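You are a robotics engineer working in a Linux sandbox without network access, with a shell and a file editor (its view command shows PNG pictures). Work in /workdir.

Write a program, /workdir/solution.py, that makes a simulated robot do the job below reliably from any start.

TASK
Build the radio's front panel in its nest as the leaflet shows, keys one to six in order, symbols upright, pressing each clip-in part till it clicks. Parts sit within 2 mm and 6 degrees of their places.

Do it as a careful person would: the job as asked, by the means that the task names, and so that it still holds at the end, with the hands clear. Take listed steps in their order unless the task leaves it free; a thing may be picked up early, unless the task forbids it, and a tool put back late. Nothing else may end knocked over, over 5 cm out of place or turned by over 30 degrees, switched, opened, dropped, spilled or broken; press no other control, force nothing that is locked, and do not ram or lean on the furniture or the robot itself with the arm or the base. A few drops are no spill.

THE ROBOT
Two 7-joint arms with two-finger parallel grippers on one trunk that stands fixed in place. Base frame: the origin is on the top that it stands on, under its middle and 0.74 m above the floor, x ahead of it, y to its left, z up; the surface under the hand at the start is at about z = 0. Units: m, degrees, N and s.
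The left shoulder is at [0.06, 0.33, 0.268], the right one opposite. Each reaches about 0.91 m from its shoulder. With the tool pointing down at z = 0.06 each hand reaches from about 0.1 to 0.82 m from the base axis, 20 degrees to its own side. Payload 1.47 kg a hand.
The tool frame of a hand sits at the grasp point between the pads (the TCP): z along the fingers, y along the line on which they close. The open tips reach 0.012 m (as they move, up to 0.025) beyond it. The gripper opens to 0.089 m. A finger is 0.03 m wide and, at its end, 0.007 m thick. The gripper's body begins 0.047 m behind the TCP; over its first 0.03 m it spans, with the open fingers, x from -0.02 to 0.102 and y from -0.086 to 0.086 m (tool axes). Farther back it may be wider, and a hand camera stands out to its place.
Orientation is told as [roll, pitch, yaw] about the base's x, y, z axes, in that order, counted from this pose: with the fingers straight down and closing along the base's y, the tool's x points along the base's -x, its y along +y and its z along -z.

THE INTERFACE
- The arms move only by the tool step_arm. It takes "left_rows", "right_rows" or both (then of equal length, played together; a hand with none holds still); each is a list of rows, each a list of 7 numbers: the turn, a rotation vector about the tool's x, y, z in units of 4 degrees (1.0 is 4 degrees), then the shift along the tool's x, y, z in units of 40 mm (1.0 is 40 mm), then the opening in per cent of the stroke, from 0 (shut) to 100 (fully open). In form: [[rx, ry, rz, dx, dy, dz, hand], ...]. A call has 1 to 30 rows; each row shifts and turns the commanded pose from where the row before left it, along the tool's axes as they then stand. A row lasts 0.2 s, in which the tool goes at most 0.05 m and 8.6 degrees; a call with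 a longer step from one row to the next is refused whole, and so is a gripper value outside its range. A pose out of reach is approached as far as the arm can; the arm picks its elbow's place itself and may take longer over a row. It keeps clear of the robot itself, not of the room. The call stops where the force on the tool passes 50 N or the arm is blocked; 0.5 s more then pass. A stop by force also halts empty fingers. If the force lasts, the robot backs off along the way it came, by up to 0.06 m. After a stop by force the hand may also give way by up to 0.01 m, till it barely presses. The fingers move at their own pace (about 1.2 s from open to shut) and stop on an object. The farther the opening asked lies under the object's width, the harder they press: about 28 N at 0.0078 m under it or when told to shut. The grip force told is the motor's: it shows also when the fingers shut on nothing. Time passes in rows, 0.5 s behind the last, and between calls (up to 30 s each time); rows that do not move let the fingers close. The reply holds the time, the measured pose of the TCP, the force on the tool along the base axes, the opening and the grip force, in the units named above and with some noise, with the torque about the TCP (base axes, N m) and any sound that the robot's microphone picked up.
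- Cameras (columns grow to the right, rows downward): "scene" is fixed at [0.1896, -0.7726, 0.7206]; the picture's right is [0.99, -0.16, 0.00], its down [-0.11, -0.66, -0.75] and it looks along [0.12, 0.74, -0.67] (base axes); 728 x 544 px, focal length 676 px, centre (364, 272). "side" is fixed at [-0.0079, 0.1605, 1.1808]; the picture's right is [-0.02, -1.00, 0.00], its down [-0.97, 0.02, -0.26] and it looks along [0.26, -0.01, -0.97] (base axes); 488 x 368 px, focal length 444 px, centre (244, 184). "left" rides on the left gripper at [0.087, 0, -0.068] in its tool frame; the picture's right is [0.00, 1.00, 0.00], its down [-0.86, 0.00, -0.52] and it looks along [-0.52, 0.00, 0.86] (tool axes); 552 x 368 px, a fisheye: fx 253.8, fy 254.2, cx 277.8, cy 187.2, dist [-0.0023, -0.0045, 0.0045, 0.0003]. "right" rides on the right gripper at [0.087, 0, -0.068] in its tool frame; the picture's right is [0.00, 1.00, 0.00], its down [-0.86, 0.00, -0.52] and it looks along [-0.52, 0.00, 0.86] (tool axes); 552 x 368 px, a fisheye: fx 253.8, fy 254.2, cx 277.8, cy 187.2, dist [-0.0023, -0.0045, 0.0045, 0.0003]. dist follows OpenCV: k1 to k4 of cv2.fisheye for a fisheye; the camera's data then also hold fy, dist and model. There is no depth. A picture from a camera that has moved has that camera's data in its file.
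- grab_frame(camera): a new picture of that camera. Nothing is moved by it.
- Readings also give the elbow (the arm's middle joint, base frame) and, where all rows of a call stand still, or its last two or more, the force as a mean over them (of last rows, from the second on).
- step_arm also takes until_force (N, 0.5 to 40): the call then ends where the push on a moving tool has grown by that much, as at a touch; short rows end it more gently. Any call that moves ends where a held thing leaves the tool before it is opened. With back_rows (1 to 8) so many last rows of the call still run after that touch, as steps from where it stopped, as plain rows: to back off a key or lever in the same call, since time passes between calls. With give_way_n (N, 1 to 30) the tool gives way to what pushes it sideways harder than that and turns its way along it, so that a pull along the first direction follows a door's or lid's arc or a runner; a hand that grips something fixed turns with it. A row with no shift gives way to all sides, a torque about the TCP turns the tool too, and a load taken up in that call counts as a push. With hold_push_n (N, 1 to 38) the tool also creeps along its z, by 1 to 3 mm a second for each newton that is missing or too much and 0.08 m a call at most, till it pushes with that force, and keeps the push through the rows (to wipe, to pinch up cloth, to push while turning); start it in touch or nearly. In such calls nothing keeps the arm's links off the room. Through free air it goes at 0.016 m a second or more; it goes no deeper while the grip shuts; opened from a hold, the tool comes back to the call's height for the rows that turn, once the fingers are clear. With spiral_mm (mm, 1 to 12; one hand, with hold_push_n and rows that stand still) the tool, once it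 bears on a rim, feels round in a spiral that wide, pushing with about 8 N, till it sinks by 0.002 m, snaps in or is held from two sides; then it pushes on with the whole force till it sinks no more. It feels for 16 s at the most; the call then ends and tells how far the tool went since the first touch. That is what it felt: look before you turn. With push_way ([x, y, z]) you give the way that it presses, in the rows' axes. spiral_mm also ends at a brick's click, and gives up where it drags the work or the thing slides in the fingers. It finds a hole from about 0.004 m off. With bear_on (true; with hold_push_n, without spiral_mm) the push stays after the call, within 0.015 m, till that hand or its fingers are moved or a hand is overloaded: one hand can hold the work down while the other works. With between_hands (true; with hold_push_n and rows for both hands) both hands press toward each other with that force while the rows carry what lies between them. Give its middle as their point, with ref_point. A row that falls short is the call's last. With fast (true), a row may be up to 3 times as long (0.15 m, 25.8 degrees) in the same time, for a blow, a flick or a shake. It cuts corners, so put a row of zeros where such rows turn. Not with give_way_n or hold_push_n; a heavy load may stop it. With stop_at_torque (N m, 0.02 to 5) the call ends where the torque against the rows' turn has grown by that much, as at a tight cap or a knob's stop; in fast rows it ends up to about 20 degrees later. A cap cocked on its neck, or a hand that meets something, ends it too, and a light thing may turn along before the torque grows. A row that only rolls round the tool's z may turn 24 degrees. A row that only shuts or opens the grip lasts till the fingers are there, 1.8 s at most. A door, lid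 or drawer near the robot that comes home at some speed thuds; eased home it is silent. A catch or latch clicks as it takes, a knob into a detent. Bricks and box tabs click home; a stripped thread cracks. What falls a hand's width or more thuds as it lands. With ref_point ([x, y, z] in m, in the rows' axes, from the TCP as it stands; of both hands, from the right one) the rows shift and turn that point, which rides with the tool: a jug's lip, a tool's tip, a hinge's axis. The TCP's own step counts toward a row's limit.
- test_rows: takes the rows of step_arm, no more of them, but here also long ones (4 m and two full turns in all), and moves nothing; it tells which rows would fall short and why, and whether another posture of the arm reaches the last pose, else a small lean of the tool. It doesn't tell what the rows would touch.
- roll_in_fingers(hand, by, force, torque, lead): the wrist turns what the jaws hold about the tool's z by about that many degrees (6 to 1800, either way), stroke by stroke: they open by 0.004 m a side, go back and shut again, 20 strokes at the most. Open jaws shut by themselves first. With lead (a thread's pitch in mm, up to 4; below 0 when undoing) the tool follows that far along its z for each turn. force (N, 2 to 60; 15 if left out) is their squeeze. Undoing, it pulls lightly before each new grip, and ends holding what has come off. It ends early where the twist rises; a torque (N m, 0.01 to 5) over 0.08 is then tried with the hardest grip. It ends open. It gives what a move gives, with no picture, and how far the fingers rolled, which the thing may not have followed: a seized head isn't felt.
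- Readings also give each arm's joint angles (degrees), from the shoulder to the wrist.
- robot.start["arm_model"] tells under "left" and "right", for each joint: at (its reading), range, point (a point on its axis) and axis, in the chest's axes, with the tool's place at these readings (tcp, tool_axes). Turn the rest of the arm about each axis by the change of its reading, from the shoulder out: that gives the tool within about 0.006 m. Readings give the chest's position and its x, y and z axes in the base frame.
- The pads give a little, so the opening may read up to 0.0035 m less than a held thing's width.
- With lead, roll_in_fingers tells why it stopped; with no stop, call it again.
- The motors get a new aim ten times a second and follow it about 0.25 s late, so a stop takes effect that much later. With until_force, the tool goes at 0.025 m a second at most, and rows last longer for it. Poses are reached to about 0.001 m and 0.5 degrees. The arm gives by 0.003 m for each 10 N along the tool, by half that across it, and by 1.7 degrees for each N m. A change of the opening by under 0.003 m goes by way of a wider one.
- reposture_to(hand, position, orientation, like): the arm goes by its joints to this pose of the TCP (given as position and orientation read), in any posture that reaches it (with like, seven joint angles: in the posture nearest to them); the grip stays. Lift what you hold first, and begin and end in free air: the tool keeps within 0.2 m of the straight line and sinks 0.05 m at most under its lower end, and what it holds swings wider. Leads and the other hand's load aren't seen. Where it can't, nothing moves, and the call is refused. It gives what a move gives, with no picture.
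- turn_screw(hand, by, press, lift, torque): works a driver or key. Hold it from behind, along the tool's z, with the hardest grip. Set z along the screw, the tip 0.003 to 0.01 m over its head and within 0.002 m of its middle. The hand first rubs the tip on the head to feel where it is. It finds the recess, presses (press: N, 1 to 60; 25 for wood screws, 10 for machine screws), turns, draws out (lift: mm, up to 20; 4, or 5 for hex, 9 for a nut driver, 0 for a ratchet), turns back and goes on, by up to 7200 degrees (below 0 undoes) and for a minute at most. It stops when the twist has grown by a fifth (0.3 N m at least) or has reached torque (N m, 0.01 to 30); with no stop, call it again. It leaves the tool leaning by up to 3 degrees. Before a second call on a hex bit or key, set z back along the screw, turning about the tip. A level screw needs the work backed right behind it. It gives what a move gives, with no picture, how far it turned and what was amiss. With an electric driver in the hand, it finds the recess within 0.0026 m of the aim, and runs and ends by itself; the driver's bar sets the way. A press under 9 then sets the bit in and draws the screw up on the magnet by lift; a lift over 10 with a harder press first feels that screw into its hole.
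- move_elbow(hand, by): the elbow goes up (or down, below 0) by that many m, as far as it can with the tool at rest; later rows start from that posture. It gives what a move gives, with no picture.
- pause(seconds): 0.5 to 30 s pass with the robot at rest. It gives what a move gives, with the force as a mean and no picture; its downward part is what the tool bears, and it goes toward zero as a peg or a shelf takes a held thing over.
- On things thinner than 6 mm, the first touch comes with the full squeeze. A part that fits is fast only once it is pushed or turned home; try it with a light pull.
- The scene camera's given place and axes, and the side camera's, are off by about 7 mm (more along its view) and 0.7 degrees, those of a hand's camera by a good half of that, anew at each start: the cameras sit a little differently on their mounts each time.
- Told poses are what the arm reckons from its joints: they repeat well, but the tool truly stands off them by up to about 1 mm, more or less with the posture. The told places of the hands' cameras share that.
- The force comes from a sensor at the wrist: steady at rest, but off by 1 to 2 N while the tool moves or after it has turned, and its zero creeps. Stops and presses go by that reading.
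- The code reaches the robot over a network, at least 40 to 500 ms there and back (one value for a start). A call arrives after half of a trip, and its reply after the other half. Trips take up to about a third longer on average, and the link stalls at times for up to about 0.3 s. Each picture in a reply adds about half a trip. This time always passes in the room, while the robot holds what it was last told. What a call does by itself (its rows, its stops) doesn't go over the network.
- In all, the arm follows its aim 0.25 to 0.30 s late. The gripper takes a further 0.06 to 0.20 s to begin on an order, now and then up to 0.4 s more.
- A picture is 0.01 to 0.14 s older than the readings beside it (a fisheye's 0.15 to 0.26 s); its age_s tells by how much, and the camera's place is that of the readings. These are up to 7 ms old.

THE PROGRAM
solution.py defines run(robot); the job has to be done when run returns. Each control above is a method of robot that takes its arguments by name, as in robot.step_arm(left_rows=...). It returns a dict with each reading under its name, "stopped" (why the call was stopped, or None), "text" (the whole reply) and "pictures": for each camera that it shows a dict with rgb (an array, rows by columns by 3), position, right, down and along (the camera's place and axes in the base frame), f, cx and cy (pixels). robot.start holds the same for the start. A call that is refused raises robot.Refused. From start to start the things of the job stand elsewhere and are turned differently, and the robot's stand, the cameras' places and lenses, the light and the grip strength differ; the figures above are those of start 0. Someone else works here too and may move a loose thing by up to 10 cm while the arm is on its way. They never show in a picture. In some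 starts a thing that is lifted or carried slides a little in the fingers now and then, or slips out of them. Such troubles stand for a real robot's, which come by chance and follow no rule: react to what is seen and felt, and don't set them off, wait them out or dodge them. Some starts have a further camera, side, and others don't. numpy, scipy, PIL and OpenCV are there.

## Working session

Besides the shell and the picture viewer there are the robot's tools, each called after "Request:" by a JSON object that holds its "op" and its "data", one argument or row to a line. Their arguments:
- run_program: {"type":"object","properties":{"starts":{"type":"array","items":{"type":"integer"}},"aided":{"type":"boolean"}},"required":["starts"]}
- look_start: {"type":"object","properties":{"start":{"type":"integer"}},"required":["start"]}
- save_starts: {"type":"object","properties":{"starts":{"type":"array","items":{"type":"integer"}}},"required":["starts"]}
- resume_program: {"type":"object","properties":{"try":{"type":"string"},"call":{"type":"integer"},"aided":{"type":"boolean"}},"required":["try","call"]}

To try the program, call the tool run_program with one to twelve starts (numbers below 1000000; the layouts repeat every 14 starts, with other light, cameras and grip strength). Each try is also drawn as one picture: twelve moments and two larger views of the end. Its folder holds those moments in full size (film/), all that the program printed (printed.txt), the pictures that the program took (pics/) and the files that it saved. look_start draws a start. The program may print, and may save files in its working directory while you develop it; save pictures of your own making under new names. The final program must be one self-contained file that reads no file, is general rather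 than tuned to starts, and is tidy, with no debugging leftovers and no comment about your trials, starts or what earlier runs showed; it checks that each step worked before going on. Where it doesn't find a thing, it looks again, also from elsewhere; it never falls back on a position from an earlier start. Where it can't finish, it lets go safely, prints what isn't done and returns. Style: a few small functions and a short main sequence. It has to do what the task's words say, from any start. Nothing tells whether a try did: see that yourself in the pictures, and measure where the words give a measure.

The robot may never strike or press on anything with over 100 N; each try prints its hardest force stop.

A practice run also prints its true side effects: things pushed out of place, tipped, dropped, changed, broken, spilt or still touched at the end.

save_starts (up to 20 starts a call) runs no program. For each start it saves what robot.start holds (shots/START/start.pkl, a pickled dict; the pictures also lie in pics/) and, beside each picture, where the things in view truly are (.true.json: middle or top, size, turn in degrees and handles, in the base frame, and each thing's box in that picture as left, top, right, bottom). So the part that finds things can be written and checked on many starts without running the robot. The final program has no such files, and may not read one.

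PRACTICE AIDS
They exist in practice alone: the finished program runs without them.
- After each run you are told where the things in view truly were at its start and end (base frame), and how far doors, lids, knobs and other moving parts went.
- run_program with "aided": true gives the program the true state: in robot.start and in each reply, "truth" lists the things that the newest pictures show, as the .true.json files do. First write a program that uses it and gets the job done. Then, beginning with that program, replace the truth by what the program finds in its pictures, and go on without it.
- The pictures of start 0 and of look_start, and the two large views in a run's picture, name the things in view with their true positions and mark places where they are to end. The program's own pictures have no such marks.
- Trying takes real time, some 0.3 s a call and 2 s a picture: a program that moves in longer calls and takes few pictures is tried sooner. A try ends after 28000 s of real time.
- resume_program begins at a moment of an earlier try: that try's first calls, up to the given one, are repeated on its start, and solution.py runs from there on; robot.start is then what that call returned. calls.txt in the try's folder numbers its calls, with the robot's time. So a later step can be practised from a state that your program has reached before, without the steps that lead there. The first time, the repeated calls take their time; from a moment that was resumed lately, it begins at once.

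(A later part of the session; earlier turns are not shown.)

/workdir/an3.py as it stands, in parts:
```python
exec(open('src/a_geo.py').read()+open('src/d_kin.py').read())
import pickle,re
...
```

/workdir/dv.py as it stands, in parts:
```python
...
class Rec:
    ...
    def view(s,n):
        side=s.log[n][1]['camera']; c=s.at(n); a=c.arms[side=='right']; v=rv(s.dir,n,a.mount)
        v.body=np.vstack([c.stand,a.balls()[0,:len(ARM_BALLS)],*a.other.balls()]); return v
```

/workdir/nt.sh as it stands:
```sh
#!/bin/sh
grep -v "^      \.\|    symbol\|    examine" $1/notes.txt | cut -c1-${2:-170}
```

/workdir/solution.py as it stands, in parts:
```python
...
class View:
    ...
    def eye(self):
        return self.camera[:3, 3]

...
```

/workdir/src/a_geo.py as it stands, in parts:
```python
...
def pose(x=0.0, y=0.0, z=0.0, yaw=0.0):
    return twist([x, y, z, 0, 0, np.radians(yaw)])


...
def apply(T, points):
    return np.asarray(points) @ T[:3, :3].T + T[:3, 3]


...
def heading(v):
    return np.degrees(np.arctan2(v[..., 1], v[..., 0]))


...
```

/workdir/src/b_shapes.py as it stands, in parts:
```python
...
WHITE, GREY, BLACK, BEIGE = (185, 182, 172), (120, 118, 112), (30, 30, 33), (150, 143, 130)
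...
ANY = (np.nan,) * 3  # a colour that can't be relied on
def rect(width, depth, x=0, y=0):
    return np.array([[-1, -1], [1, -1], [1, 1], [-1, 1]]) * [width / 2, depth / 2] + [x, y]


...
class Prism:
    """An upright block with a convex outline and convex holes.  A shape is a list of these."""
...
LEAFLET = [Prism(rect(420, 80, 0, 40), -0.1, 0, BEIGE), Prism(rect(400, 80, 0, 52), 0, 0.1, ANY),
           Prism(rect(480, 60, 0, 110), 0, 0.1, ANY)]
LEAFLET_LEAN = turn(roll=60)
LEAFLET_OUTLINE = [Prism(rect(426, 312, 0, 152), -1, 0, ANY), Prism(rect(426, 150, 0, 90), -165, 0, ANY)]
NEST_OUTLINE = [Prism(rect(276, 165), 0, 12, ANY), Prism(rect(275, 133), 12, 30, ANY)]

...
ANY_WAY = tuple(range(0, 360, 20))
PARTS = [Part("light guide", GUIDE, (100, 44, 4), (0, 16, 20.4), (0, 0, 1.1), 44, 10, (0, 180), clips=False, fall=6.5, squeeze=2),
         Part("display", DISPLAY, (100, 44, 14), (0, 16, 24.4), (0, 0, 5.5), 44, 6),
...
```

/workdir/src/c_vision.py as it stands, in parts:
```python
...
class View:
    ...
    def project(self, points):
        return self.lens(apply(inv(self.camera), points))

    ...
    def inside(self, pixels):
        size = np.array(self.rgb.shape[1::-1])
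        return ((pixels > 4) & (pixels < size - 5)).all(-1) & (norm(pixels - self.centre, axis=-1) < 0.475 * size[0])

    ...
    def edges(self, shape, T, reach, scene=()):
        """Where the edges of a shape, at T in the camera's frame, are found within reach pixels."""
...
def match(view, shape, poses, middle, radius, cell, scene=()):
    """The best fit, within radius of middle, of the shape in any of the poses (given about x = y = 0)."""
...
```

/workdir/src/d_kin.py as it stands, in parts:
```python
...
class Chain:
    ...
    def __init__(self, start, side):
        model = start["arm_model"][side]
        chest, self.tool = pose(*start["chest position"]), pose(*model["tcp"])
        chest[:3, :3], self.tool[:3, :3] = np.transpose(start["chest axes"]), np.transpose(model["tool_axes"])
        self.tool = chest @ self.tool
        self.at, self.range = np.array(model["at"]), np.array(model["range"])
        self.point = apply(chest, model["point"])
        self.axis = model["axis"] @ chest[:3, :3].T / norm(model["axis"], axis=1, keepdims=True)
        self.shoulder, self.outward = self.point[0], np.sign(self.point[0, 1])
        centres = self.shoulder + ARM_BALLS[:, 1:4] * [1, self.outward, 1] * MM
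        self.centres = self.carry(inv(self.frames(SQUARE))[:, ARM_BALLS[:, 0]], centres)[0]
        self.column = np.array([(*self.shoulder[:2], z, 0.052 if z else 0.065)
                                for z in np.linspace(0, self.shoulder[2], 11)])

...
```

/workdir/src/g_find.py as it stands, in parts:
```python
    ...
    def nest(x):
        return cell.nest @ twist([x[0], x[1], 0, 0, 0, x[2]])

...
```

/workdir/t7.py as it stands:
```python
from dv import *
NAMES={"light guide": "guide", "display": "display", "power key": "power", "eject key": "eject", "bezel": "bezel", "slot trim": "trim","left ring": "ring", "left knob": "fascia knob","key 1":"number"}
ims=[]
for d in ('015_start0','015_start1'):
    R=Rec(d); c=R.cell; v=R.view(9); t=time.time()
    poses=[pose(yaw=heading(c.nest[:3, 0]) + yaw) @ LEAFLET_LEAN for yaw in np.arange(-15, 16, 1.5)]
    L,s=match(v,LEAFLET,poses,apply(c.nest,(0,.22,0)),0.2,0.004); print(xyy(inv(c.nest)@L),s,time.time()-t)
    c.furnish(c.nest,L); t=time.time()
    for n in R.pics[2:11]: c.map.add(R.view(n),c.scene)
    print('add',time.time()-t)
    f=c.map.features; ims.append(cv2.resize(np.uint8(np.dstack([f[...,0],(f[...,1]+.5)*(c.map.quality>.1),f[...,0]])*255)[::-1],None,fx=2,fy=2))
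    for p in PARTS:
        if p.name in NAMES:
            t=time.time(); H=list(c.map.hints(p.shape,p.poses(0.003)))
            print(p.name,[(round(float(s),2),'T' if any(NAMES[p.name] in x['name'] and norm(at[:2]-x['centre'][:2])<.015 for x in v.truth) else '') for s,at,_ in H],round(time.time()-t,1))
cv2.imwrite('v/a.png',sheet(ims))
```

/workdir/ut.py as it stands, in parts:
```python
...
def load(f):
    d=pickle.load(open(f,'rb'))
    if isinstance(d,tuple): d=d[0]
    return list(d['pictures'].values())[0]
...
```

```bash
cd /workdir && ./nt.sh runs/015_start0 150 | sed -n '151,230p' | grep -v guess | cut -c1-140; grep -n "snap\|pop\|left the tool" runs/015_start0/notes.txt | awk '{print $3,$4,$NF}' | tr '\n' ';'
```

```text
738s #359  more <0.1 0.1 -3.8 | 0.2 -0.2 -0.1>  TRUE [308.  77.  34.] -90.0 0
742s #361  spiral <-0.3 0.5 0.3 | -0.1 -0.2 -0.1>  TRUE [307.  78.  30.] -90.0 0
745s #364 == bezel 
754s #367  close <398.4 530.8 0.0 | 0.0 0.0 179.5> 0.950 1 1  TRUE [398. 531.   9.] 180.0 0
761s #371  hover <398.0 530.7 0.0 | 0.0 0.0 179.5> 0.869 left 0  TRUE [398. 531.   9.] 180.0 0
773s #378  held <-0.1 -0.5 -0.0 | -0.0 0.5 -0.3> 0.560  TRUE [287. 170.  81.] -90.0 0
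776s #380  entry <0.1 0.2 -14.3 | -0.3 -0.2 -0.2>  TRUE [287. 170.  52.] -90.0 0
780s #381  down <-0.2 0.2 0.5 | -0.2 0.0 -0.1>  TRUE [287. 170.  37.] -90.0 0
784s #384 == slot trim 
792s #388  close <360.7 381.9 0.0 | 0.0 0.0 56.0> 0.847 1 1  TRUE [361. 382.   6.] 56.0 0
798s #392  hover <360.9 382.1 0.0 | 0.0 0.0 56.2> 0.779 left 5  TRUE [361. 382.   6.] 56.0 0
808s #399  held <-2.6 -0.6 -0.0 | 0.0 -0.5 -0.1> 0.930  TRUE [341. 170.  78.] 90.0 0
811s #401  entry <0.0 0.4 -8.1 | 0.0 0.3 -0.4>  TRUE [341. 170.  49.] 90.0 1
814s #402  down <-0.3 -0.0 -2.3 | 0.0 -0.1 -0.2>  TRUE [340. 170.  42.] 90.0 1
815s #403  more <-0.1 -0.0 -2.0 | 0.2 -0.2 -0.1>  TRUE [340. 170.  42.] 90.0 0
817s #404  more <0.1 -0.5 0.1 | 0.1 0.2 -0.1>  TRUE [340. 170.  40.] 90.0 0
820s #407 == left ring 
826s #410  close <167.8 331.1 0.0 | 0.0 0.0 -1.7> 0.968 1 1  TRUE [168. 331.   4.] -47.0 0  TRUE [135. 424.   4.] -3.0 0
846s #418  hover <166.8 331.0 0.0 | 0.0 0.0 -0.1> 0.895 right 46  TRUE [168. 331.   4.] -47.0 0  TRUE [135. 424.   4.] -3.0 0
857s #425  held <-2.6 -0.8 0.0 | -0.0 -1.5 0.0> 0.951  TRUE [255. 265.  76.] -17.0 0  TRUE [135. 424.   4.] -3.0 0
859s #427  entry <-1.9 -0.2 -7.9 | -0.2 -0.1 -0.1>  TRUE [255. 265.  46.] -16.0 0  TRUE [135. 424.   4.] -3.0 0
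862s #428  down <0.3 -0.5 -0.3 | -0.1 -0.1 -0.0>  TRUE [255. 265.  38.] -16.0 0  TRUE [135. 424.   4.] -3.0 0
867s #431 == right ring 
875s #435  close <134.6 423.2 0.0 | 0.0 0.0 19.1> 0.973 1 1  TRUE [255. 265.  38.] -15.0 0  TRUE [135. 424.   4.] -3.0 0
885s #438 == right ring 
923s #443  close <134.8 423.5 0.0 | 0.0 0.0 18.3> 0.973 1 1  TRUE [255. 265.  38.] -15.0 0  TRUE [135. 424.   4.] -3.0 0
931s #447  hover <134.6 422.1 0.0 | 0.0 0.0 16.9> 0.884 left 58  TRUE [255. 265.  38.] -15.0 0  TRUE [135. 424.   4.] -3.0 0
942s #454  held <-0.7 -0.6 0.0 | 0.0 0.3 0.1> 0.941  TRUE [255. 265.  38.] -15.0 0  TRUE [256.  74.  77.] -50.0 0
945s #456  entry <-4.3 0.5 -7.2 | -0.2 -0.5 0.2>  TRUE [255. 265.  38.] -15.0 0  TRUE [256.  74.  47.] -50.0 0
948s #457  down <-0.2 0.2 -0.1 | -0.1 -0.5 0.2>  TRUE [255. 265.  38.] -15.0 0  TRUE [255.  74.  38.] -50.0 0
951s #460 == left knob 
958s #464  close <155.3 77.7 0.0 | 0.0 0.0 3.6> 0.843 1 1  TRUE [156.  78.  10.] 6.0 0  TRUE [ 400. -369.   10.] -71.0 0
974s #472  hover <155.5 77.2 0.0 | 0.0 0.0 4.1> 0.852 right 85  TRUE [156.  78.  10.] 6.0 0  TRUE [ 400. -369.   10.] -71.0 0
981s #476 == left knob 
1015s #480  close <575.6 -39.5 0.0 | 0.0 0.0 12.4> 0.620 1 1  TRUE [545. -74.  45.] -93.0 0  TRUE [ 400. -369.   10.] -71.0 0
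1021s #483  close <574.7 -90.9 0.0 | 0.0 0.0 7.3> 0.602 1 1  TRUE [ 537. -125.   45.] -113.0 0  TRUE [ 400. -369.   10.] -71.0 0
1026s #486  close <490.7 -150.2 0.0 | 0.0 0.0 12.1> 0.026 1 1  TRUE [ 467. -177.   45.] -113.0 0  TRUE [ 400. -369.   10.] -71.0 0
1032s #489  close <423.1 -200.9 0.0 | 0.0 0.0 5.3> 0.183 1 1  TRUE [ 400. -238.   45.] -113.0 0  TRUE [ 400. -369.   10.] -71.0 0
1036s #492  close <384.4 -239.7 0.0 | 0.0 0.0 6.7> 0.340 1 1  TRUE [ 344. -289.   45.] -113.0 0  TRUE [ 400. -369.   10.] -71.0 0
1041s #495  close <399.9 -368.9 0.0 | 0.0 0.0 0.7> 0.835 1 1  TRUE [ 351. -370.   45.] -153.0 0  TRUE [ 400. -369.   10.] -71.0 0
1046s #499  hover <399.6 -368.8 0.0 | 0.0 0.0 2.5> 0.809 right 45  TRUE [ 431. -410.   15.] -180.0 90  TRUE [ 400. -369.   10.] -71.0 0
1053s #503 == right knob 
1086s #506  close <308.0 -305.1 0.0 | 0.0 0.0 11.9> 0.023 1 1  TRUE [ 431. -410.   15.] -180.0 90  TRUE [ 298. -346.   48.] -14.0 0
1112s #519  close <624.8 242.5 0.0 | 0.0 0.0 6.2> 0.627 1 1  TRUE [ 431. -410.   15.] -180.0 90  TRUE [ 298. -346.   48.] -14.0 0
1123s #525 == right knob 
1128s #528  close <573.0 138.7 0.0 | 0.0 0.0 11.3> 0.624 1 1  TRUE [ 431. -410.   15.] -180.0 90  TRUE [ 298. -346.   48.] -14.0 0
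1134s #531  close <680.7 253.0 0.0 | 0.0 0.0 0.4> 0.147 1 1  TRUE [ 431. -410.   15.] -180.0 90  TRUE [ 298. -346.   48.] -14.0 0
1140s #534  close <571.6 133.8 0.0 | 0.0 0.0 17.7> 0.636 1 1  TRUE [ 431. -410.   15.] -180.0 90  TRUE [ 298. -346.   48.] -14.0 0
1147s #537  close <581.8 234.8 0.0 | 0.0 0.0 3.2> 0.125 1 1  TRUE [ 431. -410.   15.] -180.0 90  TRUE [ 298. -346.   48.] -14.0 0
1153s #540  close <587.4 286.6 0.0 | 0.0 0.0 -0.4> 0.131 1 1  TRUE [ 431. -410.   15.] -180.0 90  TRUE [ 298. -346.   48.] -14.0 0
#73 152.6 snap;#106 218.2 snap;#174 371.2 snap;#198 413.7 snap;#263 563.0 snap;#287 606.4 snap;#311 646.4 snap;#335 693.2 snap;#361 741.5 snap;#381 780.4 snap;#404 816.9 snap;
```

```bash
cd /workdir && grep -h "REFUSED" runs/015_start*/notes.txt | cut -c1-260 | head -8; python3 - <<'E'
import pickle
for d in ('015_start0','015_start1'):
    L=pickle.load(open(f'/workdir/runs/{d}/log.pkl','rb'))['log']
    import re,collections
    print(collections.Counter(re.sub(r'[\d.]+','N',r.get('stopped') or '') for n,a,k,r in L))
    print(collections.Counter(str(r.get('heard')) for n,a,k,r in L))
E
```

```text
986s #428 REFUSED reposture_to it found no way there; nothing moved left [  77.59   61.91    0.26   40.33    5.81   91.5  -156.58] [29.4, 5.4, 0.6, 85.6, 0.1, 89.1, -120.0] [149.7, -14.3, 0.2, 149.5, 0.0, 44.9, 119.6]
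990s #429 REFUSED reposture_to it found no way there; nothing moved left [  77.59   61.91    0.26   40.33    5.81   91.5  -156.58] [68.6, 31.2, -0.8, 61.9, 5.4, 96.9, -144.7] [149.7, -14.3, 0.3, 149.5, 0.1, 44.8, 119.6]
992s #430 REFUSED reposture_to it found no way there; nothing moved left [  77.59   61.91    0.26   40.33    5.81   91.5  -156.58] [70.0, 35.8, 1.3, 60.4, 4.7, 94.4, -147.1] [149.6, -14.3, 0.3, 149.5, 0.1, 44.8, 119.6]
994s #431 REFUSED reposture_to it found no way there; nothing moved left [  77.59   61.91    0.26   40.33    5.81   91.5  -156.58] [71.1, 40.1, 2.7, 57.8, 3.9, 93.3, -148.9] [149.6, -14.3, 0.3, 149.5, 0.1, 44.8, 119.6]
997s #432 REFUSED reposture_to it found no way there; nothing moved left [77.59 61.99  0.26 40.19  5.81 91.56 23.43] [61.4, 5.7, -1.4, 85.1, 0.1, 89.3, -148.9] [149.6, -14.3, 0.3, 149.5, 0.1, 44.8, 119.6]
1000s #433 REFUSED reposture_to it found no way there; nothing moved left [77.59 61.99  0.26 40.19  5.81 91.56 23.43] [65.7, 14.5, -0.3, 77.6, 1.2, 91.1, -104.9] [149.6, -14.3, 0.3, 149.5, 0.1, 44.8, 119.6]
1002s #434 REFUSED reposture_to it found no way there; nothing moved left [77.59 61.99  0.26 40.19  5.81 91.56 23.43] [69.9, 21.9, -1.2, 75.4, 2.5, 88.7, -72.6] [149.6, -14.3, 0.3, 149.5, 0.1, 44.8, 119.6]
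1004s #435 REFUSED reposture_to it found no way there; nothing moved left [77.59 61.99  0.26 40.19  5.81 91.56 23.43] [73.1, 29.0, -2.5, 70.9, 4.1, 88.4, -49.0] [149.6, -14.3, 0.3, 149.5, 0.1, 44.8, 119.6]
Counter({'': 501, "stopped in row N (right hand): the force on the tool changed by as much as was asked; the commanded pose now lies on the row's line, as far along as the tool got": 23, 'stopped (left hand): the force on the tool passed its limit at N N (the readings are from after the stop); the commanded pose is now the measured one': 9, "stopped in row N (left hand): the force on the tool changed by as much as was asked; the commanded pose now lies on the row's line, as far along as the tool got": 8, 'stopped in row N (right hand): it sank and bears again, or is held from two sides; the commanded pose is now the measured one': 7, 'stopped (right hand): the force on the tool passed its limit at N N (the readings are from after the stop); the commanded pose is now the measured one': 6, 'stopped in row N (left hand): it sank and bears again, or is held from two sides; the commanded pose is now the measured one': 1})
Counter({'None': 544, 'snap': 11})
Counter({'': 497, "stopped in row N (right hand): the force on the tool changed by as much as was asked; the commanded pose now lies on the row's line, as far along as the tool got": 29, 'stopped in row N (right hand): it sank and bears again, or is held from two sides; the commanded pose is now the measured one': 7, "stopped in row N (left hand): the force on the tool changed by as much as was asked; the commanded pose now lies on the row's line, as far along as the tool got": 4, 'stopped (left hand): the held thing left the tool; the commanded pose is now the measured one': 1, 'stopped in row N (left hand): it sank and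 bears again, or is held from two sides; the commanded pose is now the measured one': 1})
Counter({'None': 529, 'snap': 10})
```

```bash
cd /workdir && python3 - <<'E'
import re
def sub(f,a,b,n=1):
    s=open(f).read(); assert a in s,(f,a); open(f,'w').write(s.replace(a,b) if n==0 else s.replace(a,b,n))
f='src/b_shapes.py'
sub(f,'''LEAFLET_OUTLINE = [Prism(rect(426, 312, 0, 152), -1, 0, ANY), Prism(rect(426, 150, 0, 90), -165, 0, ANY)]
NEST_OUTLINE = [Prism(rect(276, 165), 0, 12, ANY), Prism(rect(275, 133), 12, 30, ANY)]''',
'''LEAFLET_OUTLINE = [Prism(rect(445, 330, 0, 152), -5, 7, ANY), Prism(rect(445, 150, 0, 90), -175, 0, ANY)]
NEST_OUTLINE = [Prism(rect(280, 169), 0, 13, ANY), Prism(rect(278, 136), 13, 35, ANY)]''')
sub(f,'(0, 0, 1.1), 44, 10, (0, 180), clips=False, fall=6.5, squeeze=2)','(0, 0, -0.5), 44, 11, (0, 180), clips=False, fall=8.5, squeeze=4)')
sub('src/d_kin.py','0.052 if z else 0.065','0.052 if z else 0.07')
E
cat > ed.py <<'E'
def sub(f,a,b,n=1):
    f='/workdir/src/'+[x for x in __import__('os').listdir('/workdir/src') if x.startswith(f+'_')][0]
    s=open(f).read(); assert a in s,(f,a); open(f,'w').write(s.replace(a,b) if n==0 else s.replace(a,b,n))
E
python3 t7.py
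```

```text
[ 72.14 180.25   0.    -1.5 ] 0.9128584 1.2659015655517578
add 1.1188223361968994
light guide [(0.87, 'T'), (0.7, ''), (0.57, ''), (0.56, ''), (0.52, ''), (0.48, ''), (0.47, ''), (0.47, ''), (0.41, '')] 3.7
display [(0.82, 'T'), (0.75, ''), (0.74, ''), (0.65, ''), (0.62, ''), (0.57, ''), (0.43, ''), (0.43, ''), (0.41, '')] 3.8
key 1 [(0.81, 'T'), (0.8, 'T'), (0.77, 'T'), (0.77, 'T'), (0.72, 'T'), (0.7, 'T'), (0.63, ''), (0.56, ''), (0.53, ''), (0.5, '')] 0.2
power key [(0.67, 'T'), (0.58, ''), (0.55, ''), (0.55, ''), (0.52, ''), (0.52, ''), (0.52, ''), (0.51, ''), (0.49, ''), (0.47, '')] 0.5
eject key [(0.72, ''), (0.65, ''), (0.64, ''), (0.63, ''), (0.61, ''), (0.58, ''), (0.55, ''), (0.51, ''), (0.49, ''), (0.49, '')] 0.4
bezel [(0.84, 'T'), (0.42, '')] 9.8
slot trim [(0.92, 'T'), (0.68, ''), (0.66, ''), (0.61, ''), (0.54, ''), (0.52, ''), (0.48, ''), (0.46, ''), (0.46, ''), (0.45, '')] 2.6
left ring [(0.91, 'T'), (0.9, 'T'), (0.62, ''), (0.6, ''), (0.56, ''), (0.56, ''), (0.52, ''), (0.51, ''), (0.47, ''), (0.43, '')] 0.1
left knob [(0.75, 'T'), (0.71, ''), (0.68, ''), (0.67, ''), (0.66, ''), (0.64, ''), (0.62, ''), (0.61, ''), (0.6, ''), (0.59, '')] 0.1
[ 36.76 217.07   0.    -6.  ] 0.9401546 1.2924168109893799
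add 1.15505051612854
light guide [(0.81, 'T'), (0.54, ''), (0.53, ''), (0.48, ''), (0.44, ''), (0.41, ''), (0.4, '')] 3.8
display [(0.69, ''), (0.68, ''), (0.63, ''), (0.62, ''), (0.5, '')] 3.7
key 1 [(0.82, 'T'), (0.78, 'T'), (0.77, 'T'), (0.77, 'T'), (0.69, 'T'), (0.66, 'T'), (0.56, ''), (0.5, ''), (0.5, ''), (0.49, '')] 0.2
power key [(0.63, 'T'), (0.58, ''), (0.58, ''), (0.51, ''), (0.49, ''), (0.48, ''), (0.45, ''), (0.44, ''), (0.44, ''), (0.44, '')] 0.5
eject key [(0.63, ''), (0.63, ''), (0.61, ''), (0.58, ''), (0.55, ''), (0.53, ''), (0.5, ''), (0.44, ''), (0.44, ''), (0.43, '')] 0.4
bezel [(0.89, 'T'), (0.56, ''), (0.51, '')] 9.5
slot trim [(0.8, 'T'), (0.74, ''), (0.65, ''), (0.56, ''), (0.5, ''), (0.48, ''), (0.45, ''), (0.44, ''), (0.44, ''), (0.43, '')] 2.5
left ring [(0.95, 'T'), (0.71, ''), (0.56, ''), (0.55, ''), (0.41, '')] 0.1
left knob [(0.71, 'T'), (0.71, ''), (0.69, ''), (0.64, ''), (0.57, ''), (0.57, ''), (0.56, ''), (0.56, ''), (0.55, ''), (0.54, '')] 0.1
```

View /workdir/v/a.png

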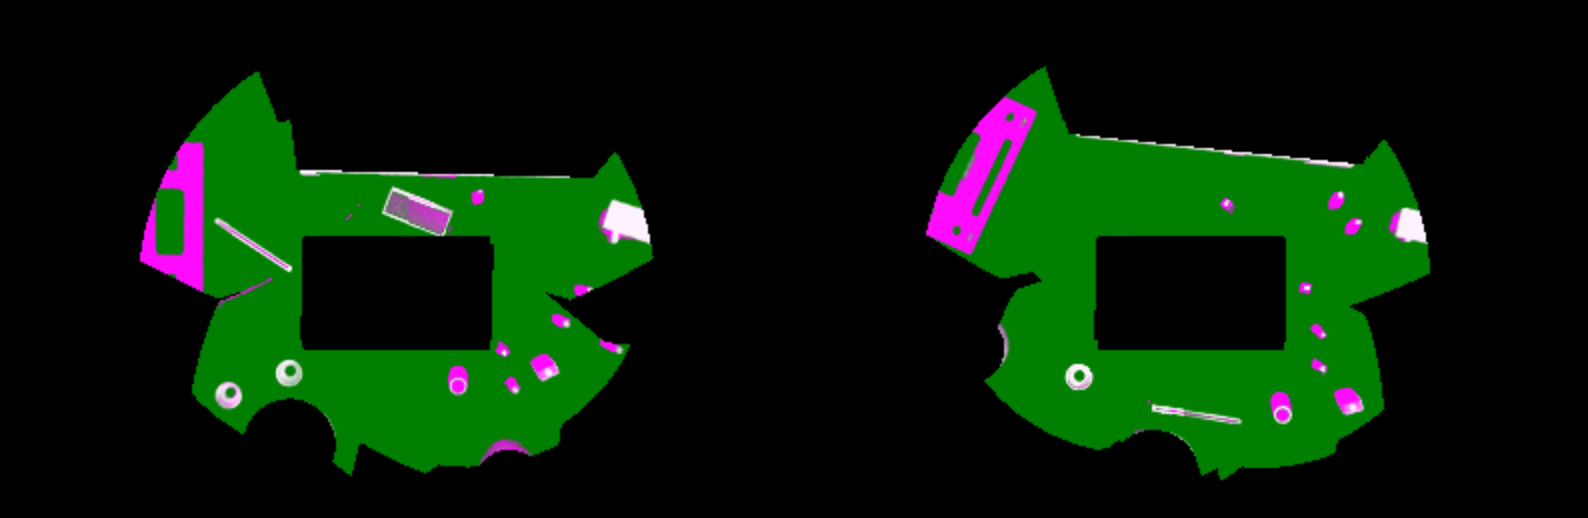

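```bash
cd /workdir && cat > t8.py <<'E'
from dv import *
ims=[]
for d in ('015_start0','015_start1'):
    R=Rec(d); c=R.cell; v=R.view(9)
    poses=[pose(yaw=heading(c.nest[:3, 0]) + yaw) @ LEAFLET_LEAN for yaw in np.arange(-15, 16, 1.5)]
    L,s=match(v,LEAFLET,poses,apply(c.nest,(0,.22,0)),0.2,0.004)
    for n in (9,R.pics[3]):
        v=R.view(n); im=cv2.resize(v.raw[...,::-1],None,fx=1.5,fy=1.5)
        for sh,col in (([Prism(rect(420,305,0,152.5),-0.1,0,WHITE)],(0,0,255)),(LEAFLET_OUTLINE,(0,255,0))):
            P=apply(L,np.vstack([p.edges[:,0] for p in sh])); u=v.project(P); u=u[v.inside(u)]; u=((u+.5)*1.5).astype(int); im[u[:,1],u[:,0]]=col
        ims.append(im)
cv2.imwrite('v/a.png',np.vstack([np.hstack(ims[:2]),np.hstack(ims[2:])]))
E
python3 t8.py
```

```text
(no output)
```

View /workdir/v/a.png

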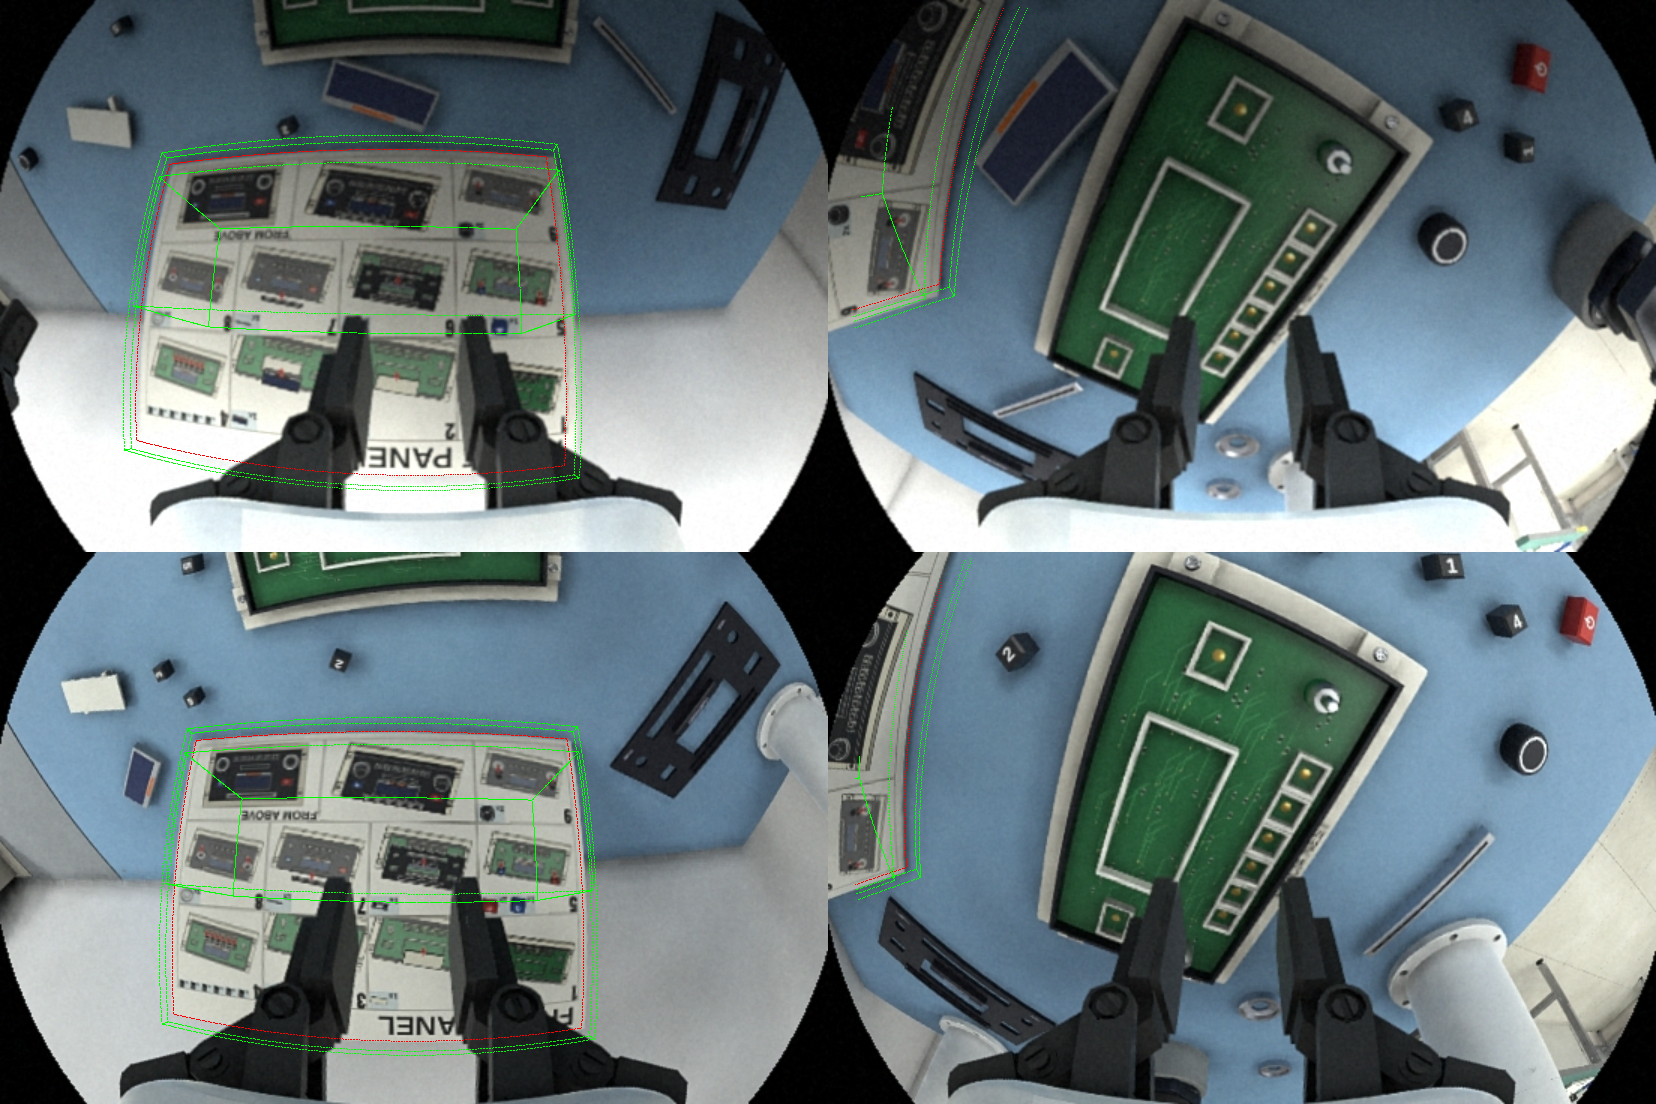

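```bash
cd /workdir && python3 - <<'E'
from ed import sub
sub('c','''        """Which points are in the picture, and not behind the robot or a thing of the scene."""
        seen = self.inside(self.project(points))
        rays = points[seen] - self.eye
''','''        """Which points are in the picture, on a line to the bench that misses the robot and the scene."""
        seen = self.inside(self.project(points))
        rays = points[seen] - self.eye
        rays *= -self.eye[2] / rays[:, 2:]
''')
sub('b','''LEAFLET_OUTLINE = [Prism(rect(445, 330, 0, 152), -5, 7, ANY), Prism(rect(445, 150, 0, 90), -175, 0, ANY)]
NEST_OUTLINE = [Prism(rect(280, 169), 0, 13, ANY), Prism(rect(278, 136), 13, 35, ANY)]''',
'''LEAFLET_OUTLINE = [Prism(rect(436, 324, 0, 152), -5, 3, ANY), Prism(rect(436, 150, 0, 90), -175, 0, ANY)]
NEST_OUTLINE = [Prism(rect(277, 166), 0, 12, ANY), Prism(rect(276, 135), 12, 35, ANY)]''')
sub('d','0.052 if z else 0.07','0.052 if z else 0.068')
E
python3 t7.py
```

```text
[ 72.14 180.25   0.    -1.5 ] 0.9128584 1.0631122589111328
add 1.056652307510376
light guide [(0.87, 'T'), (0.7, ''), (0.57, ''), (0.56, ''), (0.52, ''), (0.51, ''), (0.47, ''), (0.47, ''), (0.41, '')] 3.8
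display [(0.82, 'T'), (0.75, ''), (0.74, ''), (0.65, ''), (0.62, ''), (0.57, ''), (0.43, ''), (0.42, ''), (0.41, '')] 4.5
key 1 [(0.81, 'T'), (0.8, 'T'), (0.77, 'T'), (0.77, 'T'), (0.72, 'T'), (0.7, 'T'), (0.56, ''), (0.5, ''), (0.49, ''), (0.48, '')] 0.2
power key [(0.67, 'T'), (0.58, ''), (0.55, ''), (0.55, ''), (0.52, ''), (0.52, ''), (0.51, ''), (0.49, ''), (0.47, ''), (0.47, '')] 0.6
eject key [(0.72, ''), (0.65, ''), (0.64, ''), (0.63, ''), (0.61, ''), (0.58, ''), (0.55, ''), (0.49, ''), (0.49, ''), (0.46, '')] 0.5
bezel [(0.84, 'T'), (0.42, '')] 10.2
slot trim [(0.92, 'T'), (0.61, ''), (0.52, ''), (0.48, ''), (0.46, ''), (0.45, ''), (0.42, ''), (0.42, ''), (0.42, ''), (0.41, '')] 2.3
left ring [(0.91, 'T'), (0.9, 'T'), (0.62, ''), (0.6, ''), (0.56, ''), (0.56, ''), (0.52, ''), (0.51, ''), (0.47, ''), (0.43, '')] 0.1
left knob [(0.75, 'T'), (0.71, ''), (0.68, ''), (0.66, ''), (0.64, ''), (0.62, ''), (0.61, ''), (0.6, ''), (0.59, ''), (0.59, '')] 0.1
[ 36.76 217.07   0.    -6.  ] 0.9401546 1.2742295265197754
add 1.0529193878173828
light guide [(0.81, 'T'), (0.54, ''), (0.53, ''), (0.48, ''), (0.44, ''), (0.41, ''), (0.4, '')] 3.7
display [(0.69, ''), (0.68, ''), (0.63, ''), (0.62, ''), (0.5, '')] 4.5
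key 1 [(0.82, 'T'), (0.78, 'T'), (0.77, 'T'), (0.77, 'T'), (0.69, 'T'), (0.66, 'T'), (0.5, ''), (0.5, ''), (0.49, ''), (0.46, '')] 0.2
power key [(0.63, 'T'), (0.58, ''), (0.58, ''), (0.51, ''), (0.49, ''), (0.48, ''), (0.45, ''), (0.44, ''), (0.44, ''), (0.44, '')] 0.5
eject key [(0.63, ''), (0.63, ''), (0.61, ''), (0.58, ''), (0.55, ''), (0.53, ''), (0.5, ''), (0.44, ''), (0.44, ''), (0.43, '')] 0.4
bezel [(0.89, 'T'), (0.55, ''), (0.51, '')] 10.1
slot trim [(0.8, 'T'), (0.5, ''), (0.48, ''), (0.45, ''), (0.44, ''), (0.43, ''), (0.41, '')] 2.5
left ring [(0.95, 'T'), (0.71, ''), (0.56, ''), (0.55, ''), (0.41, ''), (0.41, '')] 0.1
left knob [(0.71, 'T'), (0.71, ''), (0.69, ''), (0.64, ''), (0.57, ''), (0.57, ''), (0.56, ''), (0.56, ''), (0.55, ''), (0.54, '')] 0.1
```

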